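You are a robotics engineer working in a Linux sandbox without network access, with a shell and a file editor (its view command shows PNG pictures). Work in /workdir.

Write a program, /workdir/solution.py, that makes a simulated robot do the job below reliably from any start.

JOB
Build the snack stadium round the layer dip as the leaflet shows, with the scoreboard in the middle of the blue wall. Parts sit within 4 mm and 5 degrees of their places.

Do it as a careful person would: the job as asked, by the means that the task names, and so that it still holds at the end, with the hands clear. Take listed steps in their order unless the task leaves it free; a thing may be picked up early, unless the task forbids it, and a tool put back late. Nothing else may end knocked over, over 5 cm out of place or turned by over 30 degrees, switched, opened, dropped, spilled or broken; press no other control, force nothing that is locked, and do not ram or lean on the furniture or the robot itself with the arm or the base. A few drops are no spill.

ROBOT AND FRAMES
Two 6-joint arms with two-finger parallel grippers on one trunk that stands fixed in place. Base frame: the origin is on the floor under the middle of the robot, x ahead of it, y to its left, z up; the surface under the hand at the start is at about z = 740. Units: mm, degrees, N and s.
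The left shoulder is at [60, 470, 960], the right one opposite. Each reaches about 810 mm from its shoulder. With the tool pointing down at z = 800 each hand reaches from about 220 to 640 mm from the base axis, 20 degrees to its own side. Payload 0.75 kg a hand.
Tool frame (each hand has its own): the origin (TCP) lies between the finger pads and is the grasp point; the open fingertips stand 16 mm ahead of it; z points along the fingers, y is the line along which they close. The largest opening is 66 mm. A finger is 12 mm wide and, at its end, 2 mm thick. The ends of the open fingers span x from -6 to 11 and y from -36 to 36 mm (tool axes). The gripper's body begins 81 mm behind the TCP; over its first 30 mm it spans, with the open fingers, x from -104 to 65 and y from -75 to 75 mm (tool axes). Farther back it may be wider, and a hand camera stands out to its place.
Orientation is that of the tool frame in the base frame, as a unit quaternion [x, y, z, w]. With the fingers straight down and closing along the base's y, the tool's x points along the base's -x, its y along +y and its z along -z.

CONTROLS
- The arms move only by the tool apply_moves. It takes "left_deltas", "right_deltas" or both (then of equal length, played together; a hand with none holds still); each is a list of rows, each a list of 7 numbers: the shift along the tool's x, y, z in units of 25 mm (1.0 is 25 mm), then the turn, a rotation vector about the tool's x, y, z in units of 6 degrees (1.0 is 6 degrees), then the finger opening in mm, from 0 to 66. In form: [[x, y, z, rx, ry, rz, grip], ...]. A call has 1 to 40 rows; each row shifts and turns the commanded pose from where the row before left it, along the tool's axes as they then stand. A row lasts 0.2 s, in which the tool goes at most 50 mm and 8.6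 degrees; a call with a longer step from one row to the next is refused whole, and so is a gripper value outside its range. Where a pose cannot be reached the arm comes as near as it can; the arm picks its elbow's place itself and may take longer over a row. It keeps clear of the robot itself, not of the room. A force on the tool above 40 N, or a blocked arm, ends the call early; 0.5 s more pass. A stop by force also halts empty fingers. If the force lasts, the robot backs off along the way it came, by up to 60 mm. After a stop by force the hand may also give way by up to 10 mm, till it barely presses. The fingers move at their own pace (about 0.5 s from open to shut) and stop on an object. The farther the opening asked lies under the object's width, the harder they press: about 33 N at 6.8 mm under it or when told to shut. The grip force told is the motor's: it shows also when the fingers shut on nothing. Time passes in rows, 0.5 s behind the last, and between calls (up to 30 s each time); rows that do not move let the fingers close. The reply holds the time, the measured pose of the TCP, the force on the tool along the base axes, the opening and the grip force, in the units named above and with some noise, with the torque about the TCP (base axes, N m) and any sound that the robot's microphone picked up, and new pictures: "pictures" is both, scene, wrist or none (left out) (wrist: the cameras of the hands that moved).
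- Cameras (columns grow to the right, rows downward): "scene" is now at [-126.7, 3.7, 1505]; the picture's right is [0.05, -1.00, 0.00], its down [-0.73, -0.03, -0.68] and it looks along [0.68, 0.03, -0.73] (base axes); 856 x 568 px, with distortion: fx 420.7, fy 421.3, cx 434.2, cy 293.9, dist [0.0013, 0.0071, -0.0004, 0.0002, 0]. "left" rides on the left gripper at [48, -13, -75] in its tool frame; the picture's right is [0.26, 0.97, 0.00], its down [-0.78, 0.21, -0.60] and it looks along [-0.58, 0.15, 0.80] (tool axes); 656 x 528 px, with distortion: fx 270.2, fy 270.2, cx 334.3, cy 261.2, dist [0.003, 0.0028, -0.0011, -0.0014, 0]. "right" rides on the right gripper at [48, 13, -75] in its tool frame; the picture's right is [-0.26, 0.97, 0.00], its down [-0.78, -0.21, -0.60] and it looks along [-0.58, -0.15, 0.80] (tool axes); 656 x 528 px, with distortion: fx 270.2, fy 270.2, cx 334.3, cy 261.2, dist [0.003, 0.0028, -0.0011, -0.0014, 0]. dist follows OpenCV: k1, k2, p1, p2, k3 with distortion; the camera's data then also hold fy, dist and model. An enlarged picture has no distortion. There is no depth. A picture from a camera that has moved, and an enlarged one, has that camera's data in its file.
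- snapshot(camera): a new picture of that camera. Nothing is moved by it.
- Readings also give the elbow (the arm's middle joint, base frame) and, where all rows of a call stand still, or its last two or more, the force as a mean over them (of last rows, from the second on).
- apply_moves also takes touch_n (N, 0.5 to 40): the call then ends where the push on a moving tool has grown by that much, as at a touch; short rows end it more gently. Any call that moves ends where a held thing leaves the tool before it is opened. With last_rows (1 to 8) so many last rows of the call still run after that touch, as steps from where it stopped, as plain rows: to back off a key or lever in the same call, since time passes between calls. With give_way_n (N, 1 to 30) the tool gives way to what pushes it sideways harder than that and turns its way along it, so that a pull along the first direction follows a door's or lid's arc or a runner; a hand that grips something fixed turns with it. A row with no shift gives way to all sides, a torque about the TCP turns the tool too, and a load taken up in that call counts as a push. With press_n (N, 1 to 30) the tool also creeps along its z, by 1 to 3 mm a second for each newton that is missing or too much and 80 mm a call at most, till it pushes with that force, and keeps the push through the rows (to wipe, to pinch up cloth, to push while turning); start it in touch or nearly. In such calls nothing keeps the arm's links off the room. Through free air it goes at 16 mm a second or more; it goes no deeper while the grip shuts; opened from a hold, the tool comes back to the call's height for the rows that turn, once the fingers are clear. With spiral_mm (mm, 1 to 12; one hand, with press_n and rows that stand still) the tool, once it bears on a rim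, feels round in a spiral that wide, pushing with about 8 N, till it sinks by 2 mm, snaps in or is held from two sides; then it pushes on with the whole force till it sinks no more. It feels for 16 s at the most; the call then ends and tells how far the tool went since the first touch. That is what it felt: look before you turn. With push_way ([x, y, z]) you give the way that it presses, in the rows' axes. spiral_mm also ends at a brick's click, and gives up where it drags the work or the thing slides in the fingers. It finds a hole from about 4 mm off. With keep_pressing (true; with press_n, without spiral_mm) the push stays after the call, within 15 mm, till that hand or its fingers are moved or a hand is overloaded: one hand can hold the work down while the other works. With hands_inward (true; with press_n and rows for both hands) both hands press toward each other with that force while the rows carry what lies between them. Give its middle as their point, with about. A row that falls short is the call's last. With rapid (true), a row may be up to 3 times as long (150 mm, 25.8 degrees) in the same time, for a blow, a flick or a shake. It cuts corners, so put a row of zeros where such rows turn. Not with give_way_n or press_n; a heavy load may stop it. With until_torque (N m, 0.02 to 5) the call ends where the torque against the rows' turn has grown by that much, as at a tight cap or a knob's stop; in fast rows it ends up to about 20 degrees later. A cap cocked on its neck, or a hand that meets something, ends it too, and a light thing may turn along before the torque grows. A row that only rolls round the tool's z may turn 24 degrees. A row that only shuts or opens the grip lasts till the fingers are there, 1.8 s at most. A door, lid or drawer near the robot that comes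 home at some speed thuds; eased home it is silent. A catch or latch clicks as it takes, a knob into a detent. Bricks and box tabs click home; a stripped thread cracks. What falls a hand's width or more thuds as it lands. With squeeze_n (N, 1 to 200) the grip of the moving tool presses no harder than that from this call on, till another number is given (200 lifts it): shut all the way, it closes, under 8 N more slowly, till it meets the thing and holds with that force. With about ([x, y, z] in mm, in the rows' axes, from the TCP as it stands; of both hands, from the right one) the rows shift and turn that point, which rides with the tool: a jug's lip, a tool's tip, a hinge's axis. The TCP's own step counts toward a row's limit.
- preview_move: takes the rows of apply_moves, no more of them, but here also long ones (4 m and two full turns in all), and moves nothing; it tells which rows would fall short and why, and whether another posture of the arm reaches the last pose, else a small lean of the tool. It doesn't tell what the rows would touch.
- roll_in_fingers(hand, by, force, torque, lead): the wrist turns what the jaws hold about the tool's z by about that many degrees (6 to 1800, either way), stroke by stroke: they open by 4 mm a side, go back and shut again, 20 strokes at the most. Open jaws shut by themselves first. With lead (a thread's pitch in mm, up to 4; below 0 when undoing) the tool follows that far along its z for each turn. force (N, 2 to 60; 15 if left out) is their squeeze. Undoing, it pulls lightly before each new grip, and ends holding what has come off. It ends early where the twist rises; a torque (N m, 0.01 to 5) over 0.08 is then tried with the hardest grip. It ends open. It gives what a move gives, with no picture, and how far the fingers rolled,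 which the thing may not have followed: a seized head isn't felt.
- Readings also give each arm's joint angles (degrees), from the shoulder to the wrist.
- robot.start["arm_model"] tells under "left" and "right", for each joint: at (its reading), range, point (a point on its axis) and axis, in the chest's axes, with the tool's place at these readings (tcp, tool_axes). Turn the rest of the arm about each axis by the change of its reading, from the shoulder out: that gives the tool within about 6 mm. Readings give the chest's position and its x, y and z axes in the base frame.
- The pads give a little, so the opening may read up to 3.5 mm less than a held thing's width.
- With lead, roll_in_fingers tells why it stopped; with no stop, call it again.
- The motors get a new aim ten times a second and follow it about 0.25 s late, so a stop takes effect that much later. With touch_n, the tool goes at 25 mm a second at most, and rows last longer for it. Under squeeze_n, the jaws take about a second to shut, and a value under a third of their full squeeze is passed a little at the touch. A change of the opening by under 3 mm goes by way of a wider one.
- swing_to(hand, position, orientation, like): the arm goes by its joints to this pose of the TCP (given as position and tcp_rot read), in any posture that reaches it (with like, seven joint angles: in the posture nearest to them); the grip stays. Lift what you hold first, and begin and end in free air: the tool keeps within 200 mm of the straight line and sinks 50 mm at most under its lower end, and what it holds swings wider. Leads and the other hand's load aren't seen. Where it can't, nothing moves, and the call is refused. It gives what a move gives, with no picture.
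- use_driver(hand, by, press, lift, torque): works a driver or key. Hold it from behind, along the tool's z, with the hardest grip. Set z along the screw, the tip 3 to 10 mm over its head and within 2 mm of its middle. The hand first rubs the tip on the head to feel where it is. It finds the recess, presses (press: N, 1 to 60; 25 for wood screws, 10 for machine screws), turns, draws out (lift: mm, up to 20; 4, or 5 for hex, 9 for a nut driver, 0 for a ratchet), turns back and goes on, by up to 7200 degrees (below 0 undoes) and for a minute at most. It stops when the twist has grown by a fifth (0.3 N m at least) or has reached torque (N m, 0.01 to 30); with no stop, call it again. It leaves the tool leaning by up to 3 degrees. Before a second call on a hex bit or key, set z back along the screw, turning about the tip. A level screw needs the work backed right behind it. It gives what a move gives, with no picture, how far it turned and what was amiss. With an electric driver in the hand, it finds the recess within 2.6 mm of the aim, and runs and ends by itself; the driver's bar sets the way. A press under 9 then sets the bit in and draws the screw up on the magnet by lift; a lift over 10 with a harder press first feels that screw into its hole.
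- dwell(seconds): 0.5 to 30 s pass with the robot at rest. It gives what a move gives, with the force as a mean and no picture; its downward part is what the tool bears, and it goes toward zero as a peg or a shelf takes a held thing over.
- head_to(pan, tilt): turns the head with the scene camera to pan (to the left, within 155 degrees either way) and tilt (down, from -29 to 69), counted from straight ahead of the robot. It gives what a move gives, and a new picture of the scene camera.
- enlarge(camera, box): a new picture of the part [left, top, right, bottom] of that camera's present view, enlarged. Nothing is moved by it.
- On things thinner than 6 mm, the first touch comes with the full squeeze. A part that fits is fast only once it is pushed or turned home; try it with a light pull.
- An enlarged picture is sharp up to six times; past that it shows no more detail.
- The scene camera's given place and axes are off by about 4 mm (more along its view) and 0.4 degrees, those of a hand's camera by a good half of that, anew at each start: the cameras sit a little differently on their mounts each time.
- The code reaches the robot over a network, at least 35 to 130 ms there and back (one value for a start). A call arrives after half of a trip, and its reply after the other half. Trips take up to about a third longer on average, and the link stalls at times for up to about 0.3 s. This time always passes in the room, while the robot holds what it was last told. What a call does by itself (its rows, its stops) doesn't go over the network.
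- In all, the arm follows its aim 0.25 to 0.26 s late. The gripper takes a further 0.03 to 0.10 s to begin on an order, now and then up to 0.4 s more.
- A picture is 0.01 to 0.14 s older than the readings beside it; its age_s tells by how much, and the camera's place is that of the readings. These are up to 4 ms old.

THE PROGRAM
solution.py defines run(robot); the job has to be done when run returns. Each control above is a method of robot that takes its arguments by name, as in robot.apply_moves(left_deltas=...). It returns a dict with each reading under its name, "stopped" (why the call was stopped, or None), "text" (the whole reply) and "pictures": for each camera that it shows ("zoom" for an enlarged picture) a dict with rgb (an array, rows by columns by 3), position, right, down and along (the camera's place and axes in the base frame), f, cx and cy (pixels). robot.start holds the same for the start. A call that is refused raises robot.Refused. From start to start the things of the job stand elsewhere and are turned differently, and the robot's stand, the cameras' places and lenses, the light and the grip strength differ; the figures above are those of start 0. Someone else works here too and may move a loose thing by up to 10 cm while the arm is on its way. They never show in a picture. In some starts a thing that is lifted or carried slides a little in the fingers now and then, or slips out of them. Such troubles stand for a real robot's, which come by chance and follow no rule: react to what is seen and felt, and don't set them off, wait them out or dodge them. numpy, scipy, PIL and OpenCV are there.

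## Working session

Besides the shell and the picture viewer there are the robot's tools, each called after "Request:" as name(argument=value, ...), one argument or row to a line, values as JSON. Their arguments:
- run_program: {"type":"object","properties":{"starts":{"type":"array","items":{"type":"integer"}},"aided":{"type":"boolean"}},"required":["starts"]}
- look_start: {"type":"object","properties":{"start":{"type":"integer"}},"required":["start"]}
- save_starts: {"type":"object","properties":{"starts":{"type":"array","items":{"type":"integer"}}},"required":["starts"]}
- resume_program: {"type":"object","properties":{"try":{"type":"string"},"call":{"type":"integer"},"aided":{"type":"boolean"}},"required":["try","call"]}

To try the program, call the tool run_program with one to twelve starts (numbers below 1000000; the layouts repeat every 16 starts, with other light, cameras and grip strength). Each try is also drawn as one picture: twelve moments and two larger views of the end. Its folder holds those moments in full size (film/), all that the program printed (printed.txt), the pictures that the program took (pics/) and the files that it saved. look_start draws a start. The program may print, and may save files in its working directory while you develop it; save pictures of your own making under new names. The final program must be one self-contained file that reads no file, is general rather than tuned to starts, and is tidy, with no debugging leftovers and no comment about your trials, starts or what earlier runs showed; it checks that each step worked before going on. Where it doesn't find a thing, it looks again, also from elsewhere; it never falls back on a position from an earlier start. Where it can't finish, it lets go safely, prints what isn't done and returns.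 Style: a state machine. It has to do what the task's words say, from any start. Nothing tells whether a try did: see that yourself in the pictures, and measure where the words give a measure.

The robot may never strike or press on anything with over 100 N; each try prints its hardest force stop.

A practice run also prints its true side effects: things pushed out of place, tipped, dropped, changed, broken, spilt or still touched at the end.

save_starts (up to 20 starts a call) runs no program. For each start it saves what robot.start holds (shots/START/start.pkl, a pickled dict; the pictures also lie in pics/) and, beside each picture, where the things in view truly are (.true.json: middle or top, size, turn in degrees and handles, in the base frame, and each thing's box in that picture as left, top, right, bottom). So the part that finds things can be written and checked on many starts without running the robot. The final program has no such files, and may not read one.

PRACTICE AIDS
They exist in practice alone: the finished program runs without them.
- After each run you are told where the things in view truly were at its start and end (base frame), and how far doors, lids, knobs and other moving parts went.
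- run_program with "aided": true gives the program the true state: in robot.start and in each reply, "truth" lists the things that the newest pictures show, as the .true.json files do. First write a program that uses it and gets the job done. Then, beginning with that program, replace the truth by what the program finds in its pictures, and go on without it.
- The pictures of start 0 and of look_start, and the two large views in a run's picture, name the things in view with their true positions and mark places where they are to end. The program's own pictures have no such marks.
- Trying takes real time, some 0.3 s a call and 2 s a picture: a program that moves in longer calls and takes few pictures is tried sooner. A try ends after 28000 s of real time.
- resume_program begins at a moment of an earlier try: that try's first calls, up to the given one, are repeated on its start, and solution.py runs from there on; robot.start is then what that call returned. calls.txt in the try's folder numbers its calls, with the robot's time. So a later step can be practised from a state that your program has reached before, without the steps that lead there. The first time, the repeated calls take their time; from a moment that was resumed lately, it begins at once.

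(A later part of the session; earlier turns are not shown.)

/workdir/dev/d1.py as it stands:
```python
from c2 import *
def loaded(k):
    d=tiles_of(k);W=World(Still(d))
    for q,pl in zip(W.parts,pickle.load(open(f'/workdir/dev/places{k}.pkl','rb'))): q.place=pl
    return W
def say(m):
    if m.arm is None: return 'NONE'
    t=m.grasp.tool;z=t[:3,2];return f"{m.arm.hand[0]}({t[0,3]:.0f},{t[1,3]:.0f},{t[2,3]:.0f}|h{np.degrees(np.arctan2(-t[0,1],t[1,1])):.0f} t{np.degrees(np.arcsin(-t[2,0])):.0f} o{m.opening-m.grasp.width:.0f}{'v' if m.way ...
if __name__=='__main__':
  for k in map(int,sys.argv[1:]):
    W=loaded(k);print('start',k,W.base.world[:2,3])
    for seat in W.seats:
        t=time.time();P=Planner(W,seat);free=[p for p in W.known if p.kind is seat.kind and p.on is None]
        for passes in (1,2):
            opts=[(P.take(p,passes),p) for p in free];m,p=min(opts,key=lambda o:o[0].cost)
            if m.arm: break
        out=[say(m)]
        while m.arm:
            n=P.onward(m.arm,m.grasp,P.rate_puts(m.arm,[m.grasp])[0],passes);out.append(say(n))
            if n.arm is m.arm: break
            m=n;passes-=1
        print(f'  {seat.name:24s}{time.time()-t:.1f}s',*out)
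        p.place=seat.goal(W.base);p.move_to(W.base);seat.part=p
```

```bash
cd /workdir; cat src/p8_builder.py | head -330
```

```text
# ---------------------------------------------------------------------------
# The state machine
# ---------------------------------------------------------------------------

BASE_DOUBT = spread((1.5, 1.5, 0), (0, 0, 0.4))
SEATED_DOUBT = spread((0.8, 0.8, 0.3), (0.4, 0.4, 2))
LEFT_DOUBT = spread((1.2, 1.2, 2), (1.5, 1.5, 2))
HOVER = 8.5
DIPS = (6.0, 9.0)
MOST_LAG = 6.0
MOST_SKEW = 55.0
MOST_SHAKES = 18
MOST_MISSES = 7
MOST_ROUTES = 8
MOST_SETBACKS = 12
MOST_REWORK = 3
SURVEY_PANS = (0, 12, -12)
SEARCH_OFFSETS = 1.2 * np.array([(0, 0), (0, 0), (0, 0), (1, 0), (-1, 0), (0, 1), (0, -1),
                                 (0, 0), (0, 0), (1, 1), (-1, -1), (1, -1), (-1, 1), (0, 0)])

# Where a hand looks for lost parts from: its place, to its own side, and its heading.
SWEEP_VIEWS = [((430, 540, 1030), 0), ((470, 290, 1030), 0), ((450, 60, 1030), -25), ((330, 200, 1030), -60)]

# Views of the base for calibrating an arm: heading, tilt, distance and the aim's offset to the arm's side.
CALIBRATION_VIEWS = [(0, 0, 200, 120), (-60, 15, 190, 90), (60, 20, 190, 90), (0, 35, 220, 0), (-115, -10, 170, 120), (90, 0, 170, 140)]


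class State(Enum):
    SURVEY = auto()
    CALIBRATE = auto()
    CHOOSE = auto()
    APPROACH = auto()
    GRASP = auto()
    DRAG = auto()
    LIFT = auto()
    ROUTE = auto()
    MEET = auto()
    TAKE_OVER = auto()
    CARRY = auto()
    ALIGN = auto()
    PECK = auto()
    PUSH = auto()
    BACK_OFF = auto()
    RELEASE = auto()
    SET_DOWN = auto()
    RECOVER = auto()
    REGAIN = auto()
    SEARCH = auto()
    SWEEP = auto()
    INSPECT = auto()
    GIVE_UP = auto()
    DONE = auto()


TAKING = (State.APPROACH, State.GRASP, State.DRAG, State.LIFT, State.MEET, State.TAKE_OVER)
PUTTING = (State.CARRY, State.ALIGN, State.PECK, State.PUSH, State.BACK_OFF, State.RELEASE, State.SET_DOWN)


class Builder:
    """Each state is a method of its name that returns the next state."""

    def __init__(self, robot):
        self.robot = robot
        self.world = World(robot)
        self.foreman = Foreman(self.world)
        self.errand = None
        self.setbacks = self.rework = 0

    def run(self, state=State.SURVEY):
        while state is not State.DONE:
            try:
                state = getattr(self, state.name.lower())()
            except (Setback, self.robot.Refused, ValueError, ArithmeticError) as setback:
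                print(f"{state.name}: {setback}")
                state = self.after_setback(state)

    def after_setback(self, state):
        if state in TAKING:
            self.part.bad_takes.append(self.move)
        if state in PUTTING:
            self.part.bad_puts.append(self.move)
        self.setbacks += 1
        if self.setbacks < MOST_SETBACKS:
            return State.RECOVER
        return State.DONE if state is State.GIVE_UP else State.GIVE_UP

    # What the states share

    @property
    def part(self):
        return self.errand.part

    @property
    def move(self):
        return self.errand.move

    @property
    def arm(self):
        return self.errand.move.arm

    def travel(self, arm, tool):
        arm.assume(arm.errors)
        Pilot(self.world, arm).go(tool)

    def park(self, arm):
        if max(gap_between(arm.world, arm.parked)) > 30:
            self.travel(arm, arm.parked)
        if not arm.synced:
            arm.sync(arm.q)

    def view_table(self):
        """A new picture of the whole table, with the empty hands out of the way."""
        for arm in self.world.arms:
            if not self.world.cargo(arm):
                self.park(arm)
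        return self.world.panorama()

    def observe(self, arms, doubts, focus, least=SURE):
        """Correct some parts, the first of which must show, from these hands' cameras and the head's."""
        pictures = [self.world.hand_picture(arm) for arm in arms] + [self.world.scene_picture(focus)]
        self.world.confirm(pictures, {**doubts, **{arm: HAND_DOUBT for arm in arms}}, least)
        return pictures[-1]

    def observe_target(self, focus):
        """Look at the part that a hand is about to take, and aim the move at it."""
        part = self.part
        if part.on in self.world.arms:
            picture = self.observe(self.world.arms, {part: part.hold_doubt()}, focus)
        else:
            picture = self.observe([self.arm], {part: STANDING_DOUBT}, focus, SURE if self.setbacks else FAIR)
        self.move.place = part.world
        return picture

    def observe_hold(self):
        self.observe([self.part.on], {self.part: self.part.hold_doubt()}, self.part.corners)

    def observe_seat(self, close=False):
        """Look at the part together with what it goes into; closely, if its foot is small."""
        world, part, seat = self.world, self.part, self.errand.seat
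        doubts = {part: part.hold_doubt() if part.on is self.arm else LEFT_DOUBT}
        if seat.depth:
            doubts.update({world.base: BASE_DOUBT, **{host.part: SEATED_DOUBT for host in seat.hosts}})
        pictures = [world.hand_picture(self.arm),
                    world.scene_picture(np.vstack([part.corners, carry(self.goal, part.shape.corners)]))]
        if close and seat.depth and np.abs(part.sole).max() < 20:
            mouth = corners_of(box(20, 20, (seat.rim - 10, seat.rim + 30)))
            pictures.append(world.close_up(pictures[0], carry(self.goal, mouth)))
        world.confirm(pictures, {**doubts, self.arm: HAND_DOUBT})
        for host in seat.hosts:
            host.restrain()

    @property
    def goal(self):
        return self.errand.seat.goal(self.world.base) @ self.errand.turn

    @property
    def aim(self):
        """The goal, moved a little when the part keeps missing its socket."""
        return self.goal @ upright(*self.errand.offset)

    @property
    def aiming(self):
        return Aiming(self.part, self.errand.seat, self.aim)

    @property
    def heights(self):
        """How high the corners of the part's foot are over their places."""
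        return carry(inverse(self.goal) @ self.part.world, self.part.sole)[:, 2]

    @property
    def slope(self):
        """How much higher the part's foot is at the end that its x points to."""
        return self.heights @ (-0.5, -0.5, 0.5, 0.5)

    @property
    def lean(self):
        return lean_of(inverse(self.goal) @ self.part.world)

    @property
    def drift(self):
        """How far the part has shifted or turned in the fingers since its way was planned."""
        return max(gap_between(inverse(self.errand.hold), inverse(self.part.place)))

    @property
    def laden(self):
        return self.errand is not None and self.part.on in self.world.arms

    def tool_at(self, height):
        return shifted(self.aim, Z * height) @ inverse(self.part.place)

    def let_go(self, move):
        """Stop pressing, open the fingers and back out."""
        arm = move.arm
        arm.load = 0.0
        arm.relax()
        arm.set_grip(move.opening)
        near, far = (shifted(arm.world, move.way * distance) for distance in WAY_OUT[-2:])
        arm.line(arm.eased(near, 10), arm.eased(far, 30))

    # Getting ready

    def survey(self):
        world = self.world
        for arm in world.arms:
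            arm.sync(arm.angles_for(arm.parked))
        world.aim_head(SURVEY_PANS[self.setbacks % len(SURVEY_PANS)])
        finder = Finder(world.panorama())
        world.find_base(finder)
        if world.base.place is None:
            raise Setback("the base is not to be seen")
        world.level_head(finder.picture)
        world.find_lost(finder)
        return State.CALIBRATE

    def calibrate(self):
        """Find out where one arm's hand and camera truly are, from looks at the base."""
        world, base = self.world, self.world.base
        arm = next(arm for arm in world.arms if not arm.calibrated)
        bearing = np.arctan2(*(carry(base.world, -60 * arm.side * X) - arm.linkage.shoulder)[1::-1]) / DEG
        views, before = [], base.place
        for heading, tilt, distance, offset in CALIBRATION_VIEWS:
            turn = tool_turn(bearing + heading * arm.side, tilt)
            place = carry(base.world, (-offset * arm.side, -20, BASE_TOP)) - turn @ unit(Z - 0.2 * X) * distance
            place[2] = max(place[2], world.headroom + 20) + 10 * (self.setbacks % 3)
            self.travel(arm, arm.eased(pose(place, turn)))
            views += world.locate_camera(arm)
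        self.park(arm)
        self.observe([], {base: BASE_DOUBT}, base.corners)
        if max(gap_between(before, base.place)) > 2:
            raise Setback("the base has been moved")
        if len(views) < 4:
            raise Setback(f"the {arm.hand} camera does not show the base well")
        arm.calibrate(views)
        return self.resume(bool(world.lost))

    def resume(self, sweep=False):
        if self.laden:
            return State.ROUTE
        if not all(arm.calibrated for arm in self.world.arms):
            return State.CALIBRATE
        return State.SWEEP if sweep else State.CHOOSE

    def choose(self):
        seat, self.errand = self.world.next_seat, None
        if seat is None:
            return State.INSPECT
        self.errand = self.foreman.next_errand(seat)
        if self.errand is None:
            raise Setback(f"no {seat.kind.name} can be brought to its place")
        if self.errand.seat is None and self.errand.end is None:
            self.view_table()
        return State.APPROACH

    # Taking a part

    def approach(self):
        """Bring the open hand to where it sees the part, and check that nothing has been moved."""
        world, arm, part, planned = self.world, self.arm, self.part, self.move.place
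        if part.on not in world.arms:
            self.park(world.other(arm))
        hover = self.move.backed(WAY_OUT[-1])
        self.travel(arm, arm.eased(shifted(hover, Z * max(0.0, TABLE + 115 - hover[2, 3]))))
        arm.set_grip(self.move.opening)
        if part.on in world.arms:
            self.observe_target(part.corners)
            return State.GRASP
        arm.refresh()
        picture = self.observe_target(carry(pose(self.move.tool[:3, 3]), corners_of(box(90, 130, (-30, 30)))))
        near = [other for other in world.known if other is not part and other.kind.loose and other.on is None]
        for other in world.recheck(picture, near):
            raise Setback(f"the {other.name} has been moved")
        if max(gap_between(planned, part.world)) > 10:
            return State.CHOOSE
        return State.GRASP

    def grasp(self):
        world, arm, part, move = self.world, self.arm, self.part, self.move
        distances = np.arange(15.0, WAY_OUT[-1] + 1, 5)
        clear = Solids(solids_of([part])).gap(finger_boxes(0), move.backed(distances[:, None])) > 4
        distance = distances[np.argmax(clear) if clear.any() else -1]
        arm.line(*(arm.eased(move.backed(step), 30) for step in (max(distance, WAY_OUT[-2]), distance)))
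        self.observe_target(part.corners)
        things = Solids(world.things() + world.other(arm).solids())
        if things.gap(hand_boxes(move.opening, arm.side), move.backed(WAY_OUT[:, None])).min() < -0.5:
            raise Setback(f"there is no room to grasp the {part.name}")
        arm.settle(arm.eased(move.backed(distance), 30), 1.5, 2)
        arm.line(move.tool, speed=0.15)
        arm.settle(move.tool, 1.5, 2)
        arm.settle(move.tool, 3.0, 2)
        if gap_between(arm.world, move.tool)[0] > 5:
            raise Setback(f"the fingers do not get round the {part.name}")
        arm.set_grip(0.0)
        square = move.grasp.squared or move.grasp
        if not square.width - 6 < arm.width < move.grasp.width + 4:
            raise Setback(f"the fingers have not closed on the {part.name}")
        self.errand.held = square if arm.width < square.width + 1 else move.grasp
        if gap_between(self.errand.held.tool, move.grasp.tool)[1] > MOST_SKEW:
            # A part that has turned this far is held by its very edge: leave it there and grasp it anew.
            part.place = self.errand.end = standing(arm.world @ inverse(square.tool))
        if self.errand.end is not None:
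            return State.DRAG
        return State.TAKE_OVER if part.on in world.arms else State.LIFT

    def drag(self):
        world, arm, part, end = self.world, self.arm, self.part, self.errand.end
        riders, hold = world.riders(part), inverse(arm.world) @ part.world
        for rider in riders:
            rider.move_to(part)
        part.shifts += 1
        try:
            arm.haul(end @ inverse(hold))
        finally:
            part.place = standing(arm.world @ hold)
            for rider in riders:
                rider.move_to(None)
        self.let_go(self.move)
        self.foreman.reserved = []
        self.park(arm)
        picture = world.scene_picture(np.vstack([other.corners for other in (part, *riders)]))
        world.confirm([picture], {part: spread((4, 4, 0), (0, 0, 2))})
        world.recheck(picture, riders)
        return State.CHOOSE

    def lift(self):
        arm, part = self.arm, self.part
        held = self.errand.held
        part.take(arm, held, inverse(arm.world) @ part.world if held is self.move.grasp else inverse(held.tool))
        arm.load = part.kind.mass
        arm.line(arm.eased(shifted(arm.world, Z * part.rise), 10), speed=0.15)
        self.observe_hold()
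```

```bash
cd /workdir; sed -n 331,600p src/p8_builder.py
```

```text
        return State.ROUTE

    def route(self):
        """Decide, from how the part now sits in the hand, whether to put it down or to pass it on."""
        world, errand, part = self.world, self.errand, self.part
        arm, errand.hold = part.on, part.place
        errand.routes += 1
        if errand.routes % MOST_ROUTES == 0:
            raise Setback(f"the {part.name} keeps shifting in the fingers")
        off = max(gap_between(part.grasp.tool, inverse(part.place)))
        actual = replace(part.grasp, tool=inverse(part.place), guiding=part.grasp.guiding + (off / 8) ** 2)
        grasps = [actual] * bool(off > 4) + [part.grasp] * bool(off < 10)
        if off > 12:
            errand.passes = 2
        move, planner = Move(), errand.planner
        for passes, held in itertools.product(range(max(errand.passes, 0), errand.passes + 1 if part.kind.pinches else 3), grasps):
            if planner and not move.arm:
                move = planner.onward(arm, held, planner.rate_puts(arm, [held])[0], passes)
        for held in grasps:
            if not move.arm and not part.kind.foot:
                move, errand.planner = self.foreman.spare_move(part, arm, held), None
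                errand.seat = move.arm and Seat("spare place", part.kind, inverse(world.base.world) @ move.place, 0, (0, 0))
        if not move.arm:
            raise Setback(f"there is no way on for the {part.name}")
        errand.move = move
        if move.arm is not arm:
            errand.passes -= 1
            return State.MEET
        errand.turn = inverse(errand.seat.goal(world.base)) @ move.place
        return State.CARRY

    def meet(self):
        self.park(self.arm)
        self.travel(self.part.on, self.move.place @ inverse(self.part.place))
        self.observe_hold()
        self.move.place = self.part.world
        return State.APPROACH

    def take_over(self):
        arm, part, giver = self.arm, self.part, self.part.on
        opening = min(part.grasp.width + 2 * PLAYS[0], WIDEST)
        part.take(arm, self.errand.held, inverse(arm.world) @ part.world)
        self.let_go(Move(arm=giver, opening=opening, way=-giver.world[:3, 2]))
        arm.load = part.kind.mass
        self.park(giver)
        self.observe_hold()
        return State.ROUTE

    # Seating a part

    def carry(self):
        arm, height = self.arm, self.errand.seat.depth + LIFT
        self.park(self.world.other(arm))
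        self.travel(arm, Pilot(self.world, arm).over(self.tool_at(height)))
        arm.refresh()
        self.observe_seat()
        if self.drift > 4:
            return State.ROUTE
        Pilot(self.world, arm).sink(self.tool_at(height))
        self.observe_seat(close=True)
        return State.ALIGN if self.errand.seat.depth else State.SET_DOWN

    def align(self):
        """Hover just over the socket, till a look shows the part lined up with it."""
        for _ in range(3):
            if self.drift > 8:
                return State.ROUTE
            self.hover()
            self.observe_seat(close=True)
            if self.aiming.miss < 0.8:
                return State.PECK
        self.hover()
        return State.PECK

    def hover(self):
        arm, seat = self.arm, self.errand.seat
        for count in range(MOST_SHAKES):
            aiming, low = self.aiming, self.heights.min()
            if aiming.far and count % 6 < 2:
                over = arm.nodded(arm.reach(self.tool_at(seat.rim)), self.goal[:3, 3], seat.funnel + HOVER)
                arm.swing([over], 0.1)
            elif abs(low - seat.depth - HOVER - 1) > 4.5:
                arm.nod(self.goal[:3, 3], seat.depth + HOVER - low)
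            elif aiming.miss > 0.55 + 0.025 * count:
                arm.shake(aiming.correction())
            else:
                return

    def peck(self):
        """Dip the foot into the socket, and see whether it has gone in or stands on the rim."""
        arm, rim = self.arm, self.errand.seat.rim
        self.errand.slope = self.slope
        for dip in DIPS:
            arm.nod(self.goal[:3, 3], rim - dip - self.heights.max(), learn=False)
            self.observe_seat(close=True)
            if self.heights.max() < rim - 2 and self.lean < 4:
                return State.PUSH
            if self.heights.max() > rim - 1:
                break
        return State.BACK_OFF

    def push(self):
        """Let the part down step by step, as long as it follows and stays upright."""
        arm, rim, start = self.arm, self.errand.seat.rim, self.heights.mean()
        for height in [*np.linspace(start, -2, int(max(start, 0) / 22) + 2)[1:], -6]:
            arm.line(self.tool_at(height), speed=0.15, learn=False)
            self.observe_seat(close=True)
            if height < 0 and self.heights.max() < (2.0 if height > -4 else min(rim - 6, 8)):
                return State.RELEASE
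            if self.lean > 4 or self.heights.mean() > max(height, 0) + MOST_LAG + 6 * (height < 0):
                break
        return State.BACK_OFF

    def back_off(self):
        """Lift the part off again. An end that has caught on the rim tells which way to aim; else try each way in turn."""
        arm, errand, seat = self.arm, self.errand, self.errand.seat
        errand.misses += 1
        tipped = self.slope - errand.slope
        if abs(tipped) > 3:
            errand.lesson = np.clip(errand.lesson - 0.8 * np.sign(tipped), -2, 2)
        errand.offset = (errand.lesson, 0) + SEARCH_OFFSETS[errand.misses % len(SEARCH_OFFSETS)] * seat.play * (abs(tipped) <= 3)
        if self.heights.min() < seat.rim - 8:
            arm.line(shifted(arm.world, Z * (seat.rim - self.heights.min())), speed=0.15, learn=False)
        arm.nod(self.goal[:3, 3], np.clip(seat.depth + HOVER - self.heights.min(), 0, 30), learn=False)
        if errand.misses % MOST_MISSES == 0:
            raise Setback(f"the {self.part.name} does not go into its place")
        self.observe_seat(close=True)
        return State.ALIGN

    def release(self):
        world, part, seat = self.world, self.part, self.errand.seat
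        part.on, part.place = world.base, inverse(world.base.world) @ self.goal
        part.rise = seat.depth + LIFT
        self.let_go(self.move)
        self.observe_seat()
        if not world.sits(part, seat, 1 + 0.04 * self.setbacks):
            raise Setback(f"the {part.name} does not sit in its place")
        seat.part, self.setbacks = part, 0
        print(f"{seat.name}: placed")
        return State.CHOOSE

    def set_down(self):
        """Stand the part on a spare place of the table."""
        arm, part = self.arm, self.part
        arm.settle(self.tool_at(LIFT / 2), 1.5, 1)
        for beyond in (2, 5):
            if self.heights.min() > 0.7:
                arm.line(self.tool_at(-beyond), speed=0.1, learn=False)
        part.on, part.place = None, standing(part.world)
        part.shifts += 1
        part.rise = FREE_RISE
        self.let_go(self.move)
        self.observe([arm], {part: STANDING_DOUBT}, part.corners)
        return State.CHOOSE

    # When things go wrong, and at the end

    def recover(self):
        self.clear_hands()
        if self.laden:
            return State.REGAIN
        self.errand = None
        return State.SURVEY if self.world.base.place is None else State.SEARCH

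    def clear_hands(self):
        """Note a part that has slipped out, park the empty hands, and raise a laden one."""
        world, move = self.world, self.move if self.errand else Move()
        if self.laden and self.part.slipped:
            self.part.on.load = 0.0
            world.forget(self.part)
        empty = [arm for arm in world.arms if not world.cargo(arm) and max(gap_between(arm.world, arm.parked)) > 30]
        for arm in empty:
            self.let_go(move if arm is move.arm else Move(arm=arm, opening=arm.grip, way=-arm.world[:3, 2]))
        for arm in empty:
            self.park(arm)
        if self.laden:
            Pilot(world, self.part.on).rise()

    def regain(self):
        """Take the held part to the side, see anew how it sits in the hand, and plan afresh."""
        world, errand, part, arm = self.world, self.errand, self.part, self.part.on
        world.find_hold(part)
        pilot = Pilot(world, arm)
        aside = pose((390, 450 * arm.side, 1060), tool_turn((20 * (self.setbacks % 3) - 30) * arm.side, 20))
        self.travel(arm, pilot.over(arm.eased(pilot.levelled(aside))))
        if not arm.synced:
            arm.sync(arm.q)
        if not world.find_hold(part):
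            raise Setback(f"the {part.name} does not show in the {arm.hand} hand")
        if errand.planner:
            errand.planner, errand.passes = Planner(world, errand.seat, world.obstacles([part]), part), 2
        return State.SEARCH

    def search(self):
        """Check where everything is, and look for what is lost."""
        world, before = self.world, self.world.base.place
        world.take_stock(Finder(self.view_table()))
        for part in self.foreman.small_parts:
            part.shifts = min(part.shifts, 1)
        if max(gap_between(before, world.base.place)) > 5:
            world.base.shifts, self.foreman = 0, Foreman(world)
        return self.resume(bool(world.lost))

    def sweep(self):
        """Look for lost parts from elsewhere, with the hands' cameras."""
        world = self.world
        for arm in world.arms:
            for (x, y, z), heading in SWEEP_VIEWS:
                if world.lost:
                    self.travel(arm, arm.eased(pose((x, y * arm.side, z), tool_turn(heading * arm.side, 40))))
                    world.find_lost(Finder(world.hand_picture(arm)))
            self.park(arm)
        return State.CHOOSE

    def inspect(self):
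        """Look the stadium over, and seat again what has left its place and carries nothing."""
        world = self.world
        for arm in world.arms:
            self.park(arm)
        seated = [seat.part for seat in world.seats]
        picture = world.scene_picture(np.vstack([part.corners for part in (world.base, *seated)]))
        world.confirm([picture], {world.base: BASE_DOUBT})
        gone = world.recheck(picture, seated)
        doubtful = [seat for seat in world.seats if seat.part in gone or not world.sits(seat.part, seat, 1.35)]
        hosts = [host for seat in world.seats for host in seat.hosts]
        for seat in doubtful:
            print(f"The {seat.name} seems to be out of place.")
            if seat not in hosts and self.rework < MOST_REWORK:
                seat.part = None
        if world.next_seat:
            self.rework += 1
            return State.SEARCH
        if not doubtful:
            print("The stadium is built.")
        return State.DONE

    def give_up(self):
        print("Not done:", ", ".join(seat.name for seat in self.world.seats if seat.part is None))
        self.clear_hands()
        if self.laden:
            self.lay_down()
        return State.DONE

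    def lay_down(self):
        """Leave the held part on a bare spot of the table, whichever way up it is."""
        world, part, arm = self.world, self.part, self.part.on
        pilot = Pilot(world, arm)
        shifts = SPARE_SPOTS - part.corners.mean(0) * (1, 1, 0) + Z * (TABLE + 2 - pilot.lowest(arm.world))
        tools = shifted(arm.world, shifts)
        room = np.min([pilot.things.gap(boxes, tools @ place) for boxes, place in pilot.bodies], axis=0)
        tool = tools[np.argmin(arm.strain(tools) + closeness(room / 2) + 20 * ~world.bare(SPARE_SPOTS, 30))]
        self.travel(arm, shifted(tool, Z * LIFT))
        arm.line(tool, speed=0.1)
        part.move_to(None)
        self.let_go(Move(arm=arm, opening=min(part.grasp.width + 2 * PLAYS[0], WIDEST), way=Z))
        self.park(arm)


def run(robot):
    Builder(robot).run()
```

```bash
cd /workdir; cat src/p6_world.py
```

```text
# ---------------------------------------------------------------------------
# What is believed about the things on the table, and how looks correct it
# ---------------------------------------------------------------------------

HAND_DOUBT = spread(1.0, 0.2)
STANDING_DOUBT = spread((3, 3, 0.4), (0.3, 0.3, 3))
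PANORAMA_FOCAL = 1150.0
GONE, SURE, FOUND, FAIR, CLEAR = 0.35, 0.5, 0.58, 0.66, 0.8
ENOUGH = 25
FREE_RISE = 35.0
BRINK_COVER = np.array([(-2.5, -2.5, 0), (2.5, 2.5, 0)])


class Part:
    """A thing with its pose on the table, on another part or in a hand; no pose while it is lost."""

    def __init__(self, kind):
        self.kind, self.shape, self.name = kind, kind.shape, kind.name
        self.place = self.on = None
        self.grasp = self.anchor = self.stood = None
        self.width = 0.0
        self.rise = FREE_RISE
        self.bad_takes, self.bad_puts = [], []
        self.shifts = 0

    def holding(self, arm, grasp):
        """The cost of taking this part by a grasp, which grows when ones like it have failed."""
        return grasp.holding + 3 * sum(move.resembles(arm, grasp) for move in self.bad_takes)

    def guiding(self, arm, grasp):
        return grasp.guiding + 6 * sum(move.resembles(arm, grasp) for move in self.bad_puts)

    @property
    def world(self):
        return self.place if self.on is None else self.on.world @ self.place

    def move_to(self, on):
        world, self.on = self.world, on
        self.place = world if on is None else inverse(on.world) @ world

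    def take(self, arm, grasp, place):
        """Note a new hold; looks start from its anchor, so that their errors do not add up."""
        if not isinstance(self.on, Arm):
            self.stood = self.world
        self.on, self.grasp, self.width, arm.emptied = arm, grasp, arm.width, False
        self.place = self.anchor = grasp.allowed(place)

    @property
    def slipped(self):
        return self.on.emptied or self.on.width < 0.4 * self.width - 1

    def hold_doubt(self):
        """How the part may have shifted between the pads, and turned about them."""
        doubt = spread((1.2, 0.4, 1.2), (1.0, 2.2, 1.0))
        if self.grasp.spin:
            doubt = np.column_stack([doubt, np.r_[0, 0, 0, self.place[:3, 2] * self.grasp.spin * DEG]])
        doubt[:3] += np.cross(doubt[3:].T, self.place[:3, 3]).T
        return doubt

    @property
    def corners(self):
        return carry(self.world, self.shape.corners)

    @property
    def sole(self):
        """The lowest corners, in the part's own frame."""
        return corners_of(self.shape.solid[0])[::2] * (1, 1, 0)


def standing(place):
    return upright(*place[:2, 3], TABLE, yaw_of(place))


def solids_of(parts):
    return [(part.shape.solid, part.world) for part in parts]


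@dataclass
class Seen:
    """The share of a part's edges in view that the pictures bear out, and their number."""
    share: float
    count: int


def stitched(tiles):
    """One picture from enlarged tiles of the same view."""
    spans = np.array([[(np.array(corner) - (tile["cx"], tile["cy"])) * PANORAMA_FOCAL / tile["f"]
                       for corner in ((0, 0), np.shape(tile["rgb"])[1::-1])] for tile in tiles])
    low = spans[:, 0].min(0)
    size = tuple(int(v) for v in spans[:, 1].max(0) - low)
    rgb = np.zeros((size[1], size[0], 3), np.uint8)
    for tile, (corner, _) in zip(tiles, spans):
        scale = PANORAMA_FOCAL / tile["f"]
        warp = np.column_stack([np.eye(2) * scale, corner - low + (scale - 1) / 2])
        cv2.warpAffine(np.asarray(tile["rgb"]), warp, size, rgb, cv2.INTER_CUBIC, cv2.BORDER_TRANSPARENT)
    return dict(tiles[0], rgb=rgb, f=PANORAMA_FOCAL, fy=PANORAMA_FOCAL, cx=-low[0], cy=-low[1])


class World:
    def __init__(self, robot):
        self.robot = robot
        self.arms = [Arm(robot, "left"), Arm(robot, "right")]
        self.kinds = make_kinds()
        self.seats = make_seats(self.kinds)
        self.parts = [Part(kind) for kind in self.kinds.values() for _ in range(kind.count)]
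        self.base, _, self.holder = self.parts[:3]
        self.overview = self.table_view = None
        self.sights = []

    @property
    def known(self):
        return [part for part in self.parts if part.place is not None]

    @property
    def lost(self):
        return [part for part in self.parts if part.place is None]

    @property
    def next_seat(self):
        return next((seat for seat in self.seats if seat.part is None), None)

    def free(self, kind):
        """The known parts of a kind that are not in their seats."""
        return [part for part in self.known if part.kind is kind and all(seat.part is not part for seat in self.seats)]

    def other(self, arm):
        return self.arms[arm is self.arms[0]]

    def cargo(self, arm):
        return next((part for part in self.parts if part.on is arm), None)

    def riders(self, carrier):
        """The parts that stand in or on another."""
        low, high = carrier.shape.bounds
        return [part for part in self.known if part is not carrier and part.on not in self.arms
                and inside(np.array([[low, high + 80 * Z]]), carry(inverse(carrier.world), part.world[None, :3, 3]))[0]]

    def things(self, without=()):
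        return solids_of(part for part in self.known if part not in without)

    def room(self):
        """The table, the wall behind it, the robot's stand, and what lies beyond the table's free stretch."""
        x, y = (TABLE_AREA.mean(0) if self.base.place is None else self.base.place[:2, 3])
        blocks = [box(2000, 2000, (0, TABLE)), box(300, 2000, (0, 2000), (x + 690, 0)), box(300, 2000, (0, 848), (-117, 0))]
        for arm in self.arms:
            blocks += [box(110, 110, (0, 1010), arm.linkage.shoulder[:2]),
                       box(2000, 300, (0, TABLE + 260), (0, y + 1050 * arm.side))]
        return [(np.array(blocks), np.eye(4))]

    def obstacles(self, without=()):
        return self.room() + self.things(without)

    @property
    def headroom(self):
        """The height above which a hand passes over all parts."""
        tops = [part.corners[:, 2].max() for part in self.known if part.kind.loose and part.on not in self.arms]
        return max([TABLE + 110, *tops]) + 22

    # Pictures

    def aim_head(self, pan):
        self.overview = Picture(self.robot.head_to(pan=pan, tilt=50)["pictures"]["scene"])

    def enlarged(self, low, high, camera="scene"):
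        return self.robot.enlarge(camera=camera, box=np.rint([*low, *high]).astype(int).tolist())["pictures"]["zoom"]

    def from_head(self, data):
        picture = Picture(data, self.overview.white)
        picture.camera = Frame(self.overview.camera.world)
        picture.hide([piece for arm in self.arms for piece in arm.pieces()], picture.focal[0] / 500)
        return picture

    def scene_picture(self, points):
        """The head camera's picture, enlarged round some points."""
        return self.from_head(self.enlarged(*self.overview.box_round(points, 6)))

    def panorama(self):
        """The whole table, sharply, from the head camera."""
        room = np.column_stack([TABLE_AREA, (TABLE, TABLE)])
        pixels = self.overview.pixels(np.vstack([corners_of(room), (room[1, 0], 0, TABLE + 280)]))
        low, high = np.maximum(pixels.min(0), 0), np.minimum(pixels.max(0), self.overview.size)
        size = np.ceil(self.overview.size * self.overview.focal[0] / PANORAMA_FOCAL)
        counts = np.ceil((high - low) / (size - 6)).astype(int)
        corners = itertools.product(*(np.linspace(a, b, n) for a, b, n in zip(low, high - size, counts)))
        self.table_view = self.from_head(stitched([self.enlarged(corner, corner + size) for corner in corners]))
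        return self.table_view

    def bare(self, spots, radius):
        """Whether the last panorama showed the bare table round each spot."""
        ring = carry(upright(z=TABLE), turn_about(2, np.arange(12) * np.pi / 6) @ X * radius)
        pixels = self.table_view.pixels(spots[:, None] + np.vstack([ring, (ring + TABLE * Z) / 2]))
        return (likeness(self.table_view.sample(pixels), np.array(COLOURS["cream"])) > 0.5).all(1)

    def from_hand(self, arm, data):
        picture = Picture(data, arm.white)
        arm.note_camera(picture.told)
        picture.camera, picture.arm = Frame(arm.world @ arm.eye), arm
        picture.covers = [(finger_boxes(arm.width), arm.world)]
        picture.hide(arm.finger_pieces(), picture.focal[0] / 90, np.max)
        picture.hide(self.other(arm).pieces(), picture.focal[0] / 50)
        return picture

    def hand_picture(self, arm):
        return self.from_hand(arm, self.robot.snapshot(camera=arm.hand)["pictures"][arm.hand])

    def close_up(self, picture, points):
        """A hand's picture again, enlarged round some points."""
        return self.from_hand(picture.arm, self.enlarged(*picture.box_round(points, 2.5), picture.arm.hand))

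    # Correcting and finding

    def look(self, pictures, doubts, anchors=(), rounds=3):
        """Correct the parts and hands that are in doubt; the anchors are trusted."""
        frames = {None: None}

        def frame_of(thing):
            if thing not in frames:
                place, on = (thing.world, None) if thing in self.arms else (thing.place, thing.on)
                frames[thing] = Frame(place, doubts.get(thing), frame_of(on))
            return frames[thing]

        for picture in pictures:
            if picture.arm is not None:
                picture.camera = Frame(picture.arm.eye, None, frame_of(picture.arm))
        shown = [part for part in dict.fromkeys([*doubts, *anchors]) if part not in self.arms]
        filled = [(seat.part.shape.solid + BRINK_COVER, seat.part.world) for seat in self.seats if seat.part]
        self.sights = [Sight(picture, part.shape, frame_of(part), filled if part is self.base else ())
                       for part in shown for picture in pictures]
        fit(self.sights, [(part.shape, frame_of(part)) for part in self.known], rounds=rounds)
        for thing in doubts:
            if thing in self.arms:
                thing.stand = frame_of(thing).world @ inverse(thing.world) @ thing.stand
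            else:
                thing.place = frame_of(thing).local
        result = {}
        for part in shown:
            own = [sight for sight in self.sights if sight.frame is frames[part]]
            count = sum(sight.count for sight in own)
            result[part] = Seen(sum(sight.agreement * sight.count for sight in own) / max(count, 1), count)
        return result

    def confirm(self, pictures, doubts, least=SURE):
        """Look, with growing doubt, till the pictures bear out the parts; the first of them has to be in view.

        A part that shows in its place vouches for the one that it stands on."""
        wanted, last, best, unclear = next(iter(doubts)), self.beliefs(doubts), None, []
        held = [part for part in self.parts if part in doubts and part.on in self.arms]
        vouched = [part.on for part in self.parts if part in doubts]
        for part in held:
            if part.slipped:
                raise Setback(f"the {part.name} has slipped out of the fingers")
        for scale in (1, 2.5, 6):
            self.believe({part: part.anchor for part in held})
            seen = self.look(pictures, {thing: doubt * (scale if thing in unclear else scale ** 0.3)
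                                        for thing, doubt in doubts.items()})
            shares = {part: outcome.share * (outcome.count >= ENOUGH) for part, outcome in seen.items()
                      if part is wanted or outcome.count >= 3 * ENOUGH and part not in vouched}
            if best is None or sum(shares.get(part, 0) - share for part, share in best[0].items()) > 0.03 + 0.015 * scale:
                best = shares, self.beliefs(doubts), self.sights
            self.believe(last)
            unclear = [part for part, share in best[0].items() if share < (CLEAR if part.kind.loose else FOUND)]
            if not unclear:
                break
        shares, outcome, self.sights = best
        worst = min(shares, key=shares.get)
        if shares[worst] < least:
            raise Setback(f"the {worst.name} does not show where it should be")
        self.believe(outcome)
        for part in held:
            if max(gap_between(inverse(part.anchor), inverse(part.grasp.allowed(part.place)))) > 2.5:
                part.anchor = part.grasp.allowed(part.place)

    def beliefs(self, things):
        return {thing: thing.stand if thing in self.arms else thing.place for thing in things}

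    def believe(self, beliefs):
        for thing, value in beliefs.items():
            setattr(thing, "stand" if thing in self.arms else "place", value)

    def recheck(self, picture, parts):
        """Correct the standing parts that a picture shows well, and return those that it shows to be gone."""
        gone = []
        for part in parts:
            place = part.place
            seen = self.look([picture], {part: STANDING_DOUBT})[part]
            if seen.share < FOUND or seen.count < 2 * ENOUGH:
                part.place = place
            if seen.share < GONE and seen.count >= 2 * ENOUGH:
                gone.append(part)
        return gone

    def merit(self, picture, part, doubt):
        """Fit a part from where it is supposed to be, and rate the outcome."""
        seen = self.look([picture], {part: doubt})[part]
        whole = Sight(picture, part.shape, Frame(part.world))
        whole.lay_out([])
        in_view = min(1.0, (2 * seen.count / max(whole.count, 40)) ** 0.5)
        return seen.share * in_view * (0.6 + 0.4 * badge_shown(picture, part.shape, part.world))

    def overlaps(self, part):
        others = self.things([part, *(other for other in self.known if other.on is part)])
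        return bool(others) and Solids(others).gap(part.shape.solid, part.world)[0] < -3

    def choose(self, picture, part, guesses, doubt, fallback=(FOUND, None)):
        """Give a part the best of some guessed poses, if that beats the merit of a fallback."""
        rated = [fallback]
        for part.place in guesses:
            if not self.overlaps(part):
                merit = self.merit(picture, part, doubt)
                rated += [] if self.overlaps(part) else [(merit, part.place)]
        _, part.place = max(rated, key=lambda entry: entry[0])

    def find_base(self, finder):
        guesses = finder.guesses(self.base.shape, np.eye(4), 180, 4)
        self.choose(finder.picture, self.base, guesses, spread((4, 4, 3), (0.4, 0.4, 3)))
        if self.base.place is not None:
            self.base.place = upright(*self.base.place[:2, 3], TABLE, wrapped(yaw_of(self.base.place) + 90, 180) - 90)

    def level_head(self, picture):
        """Correct the head camera's pose so that the base lies flat on the table."""
        picture.camera = Frame(picture.told, spread(4, 0.4))
        self.look([picture], {self.base: spread((10, 10, 0), (0, 0, 1))}, rounds=4)
        picture.camera = self.overview.camera = Frame(picture.camera.world)

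    def locate_camera(self, arm):
        """A view for calibrating an arm, if its camera shows the base well."""
        picture = self.hand_picture(arm)
        picture.camera = Frame(arm.world @ arm.eye, spread(7, 2.5))
        sight = Sight(picture, self.base.shape, Frame(self.base.world), most=400)
        fit([sight], [(part.shape, Frame(part.world)) for part in self.known if part is not self.base], rounds=4)
        return [(arm.q.copy(), picture.camera.local, picture.camera.covariance)] if sight.agreement > 0.75 else []

    def find_hold(self, part):
        """Whether the cameras show how a part sits in the hand, even if it has swung far about the pads."""
        arm, rated = part.on, [(0, part.anchor, None)]
        pictures = [self.hand_picture(arm), self.scene_picture(carry(arm.world, corners_of(box(120, 120, (-60, 120)))))]
        before = self.beliefs([arm, part])
        for pitch in (0, 20, -20, 40, -40, 60, -60, 80, -80):
            self.believe({**before, part: pose(turn=rotation(Y * pitch * DEG)) @ part.anchor})
            seen = self.look(pictures, {part: 3 * part.hold_doubt(), arm: HAND_DOUBT})[part]
            if seen.share > FOUND and seen.count >= ENOUGH:
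                rated.append((seen.share * seen.count ** 0.2, part.grasp.allowed(part.place), pitch))
                if seen.share > CLEAR:
                    break
        self.believe(before)
        _, part.anchor, pitch = max(rated, key=lambda entry: entry[0])
        part.place = part.anchor
        return pitch is not None

    def sits(self, part, seat, leeway=1.0):
        """Whether a part is as near to its place as the leaflet asks."""
        error = inverse(self.base.world @ seat.place) @ part.world
        turn = wrapped(yaw_of(error), part.kind.period)
        return max(np.linalg.norm(error[:3, 3] / (seat.slack, 4.0, 3.5)), abs(turn) / 3.6, lean_of(error) / 4.6) < leeway

    def forget(self, part):
        part.on = part.place = None
        for seat in self.seats:
            if seat.part is part:
                seat.part = None

    def find_lost(self, finder):
        """Search for the lost parts; a second pass also tries the places that their neighbours suggest."""
        wanted = self.lost
        guesses = {kind: kind.guesses(finder) for kind in dict.fromkeys(part.kind for part in wanted)}
        for part in wanted:
            self.choose(finder.picture, part, guesses[part.kind], STANDING_DOUBT)
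        for part in wanted:
            if part.kind.beside or part.place is None:
                hints = [other.world @ offset for other in self.known for word, offset in part.kind.beside
                         if word in other.name and other is not part and other.on is None]
                hints += [part.stood] * (part.stood is not None)
                self.choose(finder.picture, part, hints + guesses[part.kind], STANDING_DOUBT)

    def reconsider(self, finder, part):
        """A part that has been pushed along itself still shows in part; see whether it shows far better nearby."""
        place = part.place
        merit, part.place = self.merit(finder.picture, part, STANDING_DOUBT), place
        if merit < CLEAR:
            guesses = part.kind.guesses(finder, place[:2, 3] + [[-104], [104]])
            self.choose(finder.picture, part, guesses, STANDING_DOUBT, (max(FOUND, merit + 0.12), place))

    def take_stock(self, finder):
        """Check the base and all parts against a picture of the whole table, and search for those that have gone."""
        picture, base = finder.picture, self.base
        place = base.place
        if self.look([picture], {base: STANDING_DOUBT[:, [0, 1, 5]]})[base].share < FOUND:
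            self.find_base(finder)
        if base.place is None:
            base.place = place
            raise Setback("the base is not to be seen")
        unseated = [part for kind in self.kinds.values() for part in self.free(kind)]
        for part in unseated:
            if part.kind.loose and part.on is None:
                self.reconsider(finder, part)
        for part in self.recheck(picture, [part for part in unseated if part is not base and part.on not in self.arms]):
            self.forget(part)
        self.find_lost(finder)
        seat = self.next_seat
        for part in [part for part in self.lost if seat and part.kind is seat.kind][:1]:
            part.on, part.place = base, inverse(base.world) @ seat.goal(base)
            if self.merit(picture, part, spread(1.2, (1.5, 1.5, 6))) < FOUND:
                self.forget(part)
        for part in self.free(seat.kind) if seat else ():
            if part.on is base and self.sits(part, seat):
                seat.part = part
```

```bash
cd /workdir/dev; export OMP_NUM_THREADS=1; cat fake.py | head -120; ls fo | head -40; cat fo/a15 2>/dev/null | tail -40
```

```text
import lib
from d1 import *
import traceback
class Fake:
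    class Refused(Exception): pass
    def __init__(s,k):
        s.d=tiles_of(k);s.start=s.d['start'];s.K={h:Linkage(s.start,h) for h in('left','right')};s.q={h:s.K[h].read(s.start,h) for h in s.K};s.w={h:66. for h in s.K};s.t=0;s.i=0;s.calls=0;s.pics=0;s.worst={}
    def reply(s,pics={}):
        r=dict(s.start,stopped=None,time=s.t,pictures=pics);s.calls+=1
        for h,k in s.K.items():
            T=k.forward(s.q[h]);r[h+'_position']=T[:3,3].tolist();r[h+'_tcp_rot']=Rotation.from_matrix(T[:3,:3]).as_quat().tolist()
            r[h+'_joint angles']=np.insert(s.q[h]*k.sign/DEG,2,0).tolist();r[h+'_gripper_width']=s.w[h]
        return r
    def head_to(s,**k): return s.reply(s.d['head']['pictures'])
    def enlarge(s,**k): s.i+=1;s.pics+=1;return s.reply({'zoom':s.d['tiles'][(s.i-1)%6]})
    def swing_to(s,hand,position,orientation,like): s.q[hand]=s.K[hand].angles(like);s.t+=2;return s.reply()
    def apply_moves(s,pictures='none',left_deltas=None,right_deltas=None,**o):
        W=s.B.world
        for a,rows in zip(W.arms,(left_deltas,right_deltas)):
            if rows is None: continue
            h=a.hand;assert 1<=len(rows)<=40;T=s.K[h].forward(s.q[h]);qs=[]
            for r in rows:
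                assert np.linalg.norm(r[:3])*25<=50 and np.linalg.norm(r[3:6])*6<=8.6
                T=T@pose(np.array(r[:3])*25,rotation(np.array(r[3:6])*6*DEG));qs.append(s.K[h].solve(T))
            g=rows[-1][6]
            if g>0: s.w[h]=g
            elif s.w[h]!=getattr(s,'shut'+h,None) or W.cargo(a) is None and s.B.state.name=='GRASP':
                gr=s.B.errand.move.grasp;s.w[h]=(gr.squared or gr).width-.8;setattr(s,'shut'+h,s.w[h])
            s.q[h]=qs[-1];s.t+=.6+.2*len(rows);assert np.isfinite(qs).all()
            lim=s.K[h].limits;qs=np.array(qs)
            if (qs<lim[:,0]).any() or (qs>lim[:,1]).any(): print('   !! LIMIT',h,s.B.state.name,qs.min(0)/DEG,qs.max(0)/DEG)
            tools=np.array([s.K[h].forward(q) for q in qs]);c=W.cargo(a);e=s.B.errand
            for o in W.known+[W.other(a)]:
                if o is c or (e and o is e.part and g==0): continue
                S=Solids(o.solids() if o in W.arms else [(o.shape.solid,o.world)])
                gap=S.gap(hand_boxes(s.w[h],a.side),tools).min()
                cg=S.gap(c.shape.solid,tools@c.place).min() if c and s.B.state.name not in('PUSH','PECK','SET_DOWN','LIFT','TAKE_OVER') else 9
                if min(gap,cg)<1: print(f'   !! near {s.B.state.name} {h} {getattr(o,"name","arm")} hand {gap:.1f} cargo {cg:.1f}')
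            if c and c.kind.level:
                ln=max(lean_of(t@c.place) for t in tools)
                if ln>3: print('   !! lean',ln)
        return s.reply()
Arm.band=lambda s,q:np.zeros((2,6))
def _look(s,pictures,doubts,anchors=(),rounds=3):
    return {p:Seen(1,100) for p in doubts if p not in s.arms}
World.look=_look
def _hp(s,a): s.robot.pics+=1
World.hand_picture=World.scene_picture=_hp
World.close_up=lambda s,*a:None
World.locate_camera=lambda s,a:[0]
Arm.calibrate=lambda s,v:s.assume(s.errors+1e-9)
World.find_hold=lambda s,p:True
World.take_stock=lambda s,f:None
def _find_base(s,f):
    for q,pl in zip(s.parts,pickle.load(open(f'/workdir/dev/places{s.robot.k}.pkl','rb'))): q.place=SHIFT@pl
import os
SEED=int(os.environ.get('SEED',0));RNG=np.random.default_rng(SEED);SHIFT=upright(*RNG.normal(size=2)*(4,4)*bool(SEED))
def _cal(s,v): s.assume(s.errors+1e-9+bool(SEED)*RNG.normal(size=26)*ERROR_SIZES*np.r_[np.full(6,.5),np.zeros(12),np.full(6,.4),0,0])
Arm.calibrate=_cal
_haul=Arm.haul
Arm.haul=lambda s,t:_haul(s,nudged(t,bool(SEED)*RNG.normal(size=6)*[1.5,1.5,0,0,0,.7*DEG]))
World.find_base=_find_base;World.level_head=World.find_lost=lambda s,f:None
_bare=World.bare
def _b(s,spots,radius):
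    r=_bare(s,spots,radius)
    for q,pl in zip(s.parts,pickle.load(open(f'/workdir/dev/places{s.robot.k}.pkl','rb'))):
        if q.kind.loose and not q.kind.foot and max(gap_between(SHIFT@pl,q.world))>5: r|=(np.abs(carry(inverse(pl),spots+TABLE*Z)[:,:2])<q.shape.bounds[1,:2]+radius+10).all(1)&(spots[:,0]>=262+radius)
    return r
World.bare=_b
class Finder:
    def __init__(s,p): s.picture=p
lib.Finder=Finder
def traced(name):
    old=getattr(Builder,name)
    def new(s):
        s.state=State[name.upper()];t=time.time();r=old(s);t=time.time()-t;e=s.errand
        if name=='choose' and r is State.APPROACH: print(f'\n  {s.robot.t:4.0f} {e.part.name}{e.part.world[:2,3].round()}->{e.seat.name if e.seat else "drag%s"%(twist_between(e.part.world,e.end)*[1,1,1,57,57,57])[[0,1,5]].round() if e.end is not None else "aside"} [{t:.0f}s]',say(e.move),'pinch' if e.move.grasp.squared else '',end=' ')
        if name=='route': print(f'[{t:.0f}s]',say(e.move),(e.move.place[:2,3].round(),round(yaw_of(e.move.place))) if not e.seat.depth else '',end=' ')
        if name=='inspect' or (name=='choose' and UPTO and e.seat and UPTO in e.seat.name): return State.DONE
        return r
    setattr(Builder,name,new)
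for st in State:
    if st is not State.DONE: traced(st.name.lower())
_p=print
def print(*a,**k):
    if not str(a[0]).endswith('placed'): _p(*a,**k,flush=True)
import os,builtins
UPTO=os.environ.get('UPTO')
Builder.release.__globals__['print']=print
for c in Builder.release.__closure__:
    if callable(c.cell_contents): c.cell_contents.__globals__['print']=print
if __name__=='__main__':
  for k in map(int,sys.argv[1:]):
    R=Fake(k);R.k=k;R.B=B=Builder(R);t=time.time();print('start',k,end='')
    try: B.run()
    except Exception: traceback.print_exc()
    print(f'\n== {k} sim {R.t:.0f} calls {R.calls} pics {R.pics} cpu {time.time()-t:.0f}')
a0
a1
a10
a11
a12
a13
a14
a15
a2
a3
a4
a5
a6
a7
a8
a9
   !! near RELEASE right blue tray hand -0.8 cargo 9.0
   !! near RELEASE right blue tray hand -0.8 cargo 9.0

   266 red tray[ 520. -342.]->red tray [2s] r(0,0,39|h-0 t10 o16z)4.7  [0s] r(0,0,39|h-0 t10 o4v)4.0     !! near RELEASE right dip dish hand -0.0 cargo 9.0
   !! near RELEASE right red tray hand -0.7 cargo 9.0
   !! near RELEASE right red tray hand -0.7 cargo 9.0

   298 white tray[ 668. -267.]->drag[-85. -31.   0.] [2s] r(0,3,41|h180 t-19 o14v)3.3 pinch 
   327 white tray[ 583. -298.]->white tray [6s] r(-15,0,33|h180 t-30 o16v)14.0  [0s] l(30,0,39|h180 t40 o16z)13.6  [0s] l(30,0,39|h180 t40 o16v)1.9  
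   390 black tray[ 668. -395.]->black tray [1s] r(-15,0,39|h-0 t30 o16z)3.0  [0s] r(-15,0,39|h-0 t30 o10v)1.5  
   429 goal post[440. 234.]->left goal post [5s] l(0,25,82|h-90 t20 o16z)3.4  [0s] l(0,25,82|h-90 t20 o16v)2.5  
   470 goal post[536. 231.]->right goal post [2s] l(0,-25,82|h-90 t-0 o16v)15.6     !! near GRASP left goal post hand 0.9 cargo 9.0
[0s] r(0,25,82|h-90 t60 o16z)14.8     !! near TAKE_OVER left goal post hand 0.9 cargo 9.0
   !! near TAKE_OVER left goal post hand 0.8 cargo 9.0
[0s] r(0,25,82|h-90 t60 o16v)3.2  
   530 corner post[441. 529.]->far left corner post [2s] l(0,0,60|h-90 t30 o16z)2.8  [0s] l(0,0,60|h-90 t30 o10z)2.4     !! near RELEASE left corner post hand -1.0 cargo 9.0
   !! near RELEASE left corner post hand -1.0 cargo 9.0

   572 corner post[310. 150.]->far right corner post [2s] r(0,0,46|h90 t30 o16z)0.4  [0s] r(0,0,46|h90 t30 o16v)0.0  
   618 corner post[400. 650.]->near right corner post [3s] l(0,0,46|h-0 t50 o16z)2.0  [0s] l(0,0,46|h-0 t50 o16v)1.5     !! near ALIGN left goal post hand 0.9 cargo 25.0
   !! near RELEASE left corner post hand -0.2 cargo 9.0
   !! near RELEASE left corner post hand -0.2 cargo 9.0

   669 corner post[358. 265.]->near left corner post [1s] l(0,0,46|h-0 t20 o16v)0.1  [0s] l(0,0,46|h-0 t20 o16v)0.0  
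   709 blue wall[556. 430.]->blue wall [0s] l(0,0,50|h180 t-10 o10z)20.8     !! near GRASP left blue wall hand -2.5 cargo 9.0
[0s] r(100,0,58|h180 t30 o16z)19.8  [0s] r(100,0,58|h180 t30 o16v)6.8  
   770 red wall[558. 466.]->red wall [1s] l(0,0,58|h180 t10 o16z)1.0     !! near GRASP left red wall hand 1.0 cargo 9.0
[0s] l(0,0,58|h180 t10 o16v)0.0     !! near RELEASE left red wall hand -0.6 cargo 9.0
   !! near RELEASE left red wall hand -0.5 cargo 9.0

   812 white wall[554. 394.]->left white wall [26s] l(0,0,58|h180 t10 o16v)1.2  [0s] l(0,0,58|h180 t10 o16v)0.0  
   847 white wall[552. 358.]->right white wall [10s] l(40,0,50|h-0 t-20 o16z)14.5  [0s] r(-40,0,58|h-0 t30 o16z)12.6  [0s] r(-40,0,58|h-0 t30 o16v)1.1  
   919 scoreboard[744. 280.]->scoreboard [0s] l(14,0,36|h180 t40 o16v)14.6     !! near GRASP left scoreboard hand -0.5 cargo 9.0
[0s] r(-28,0,47|h-0 t55 o16z)13.8     !! near TAKE_OVER left scoreboard hand -0.1 cargo 9.0
   !! near TAKE_OVER left scoreboard hand -0.1 cargo 9.0
[0s] r(-28,0,47|h-0 t55 o16z)2.0  
   983 pennant[602. 226.]->left pennant [2s] l(0,0,55|h-0 t60 o16z)8.5  [0s] l(0,0,55|h-0 t60 o16v)7.0  CHOOSE: no pennant can be brought to its place
CHOOSE: no pennant can be brought to its place

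== 15 seats 17 sim 1028 calls 469 pics 443 cpu 105
```

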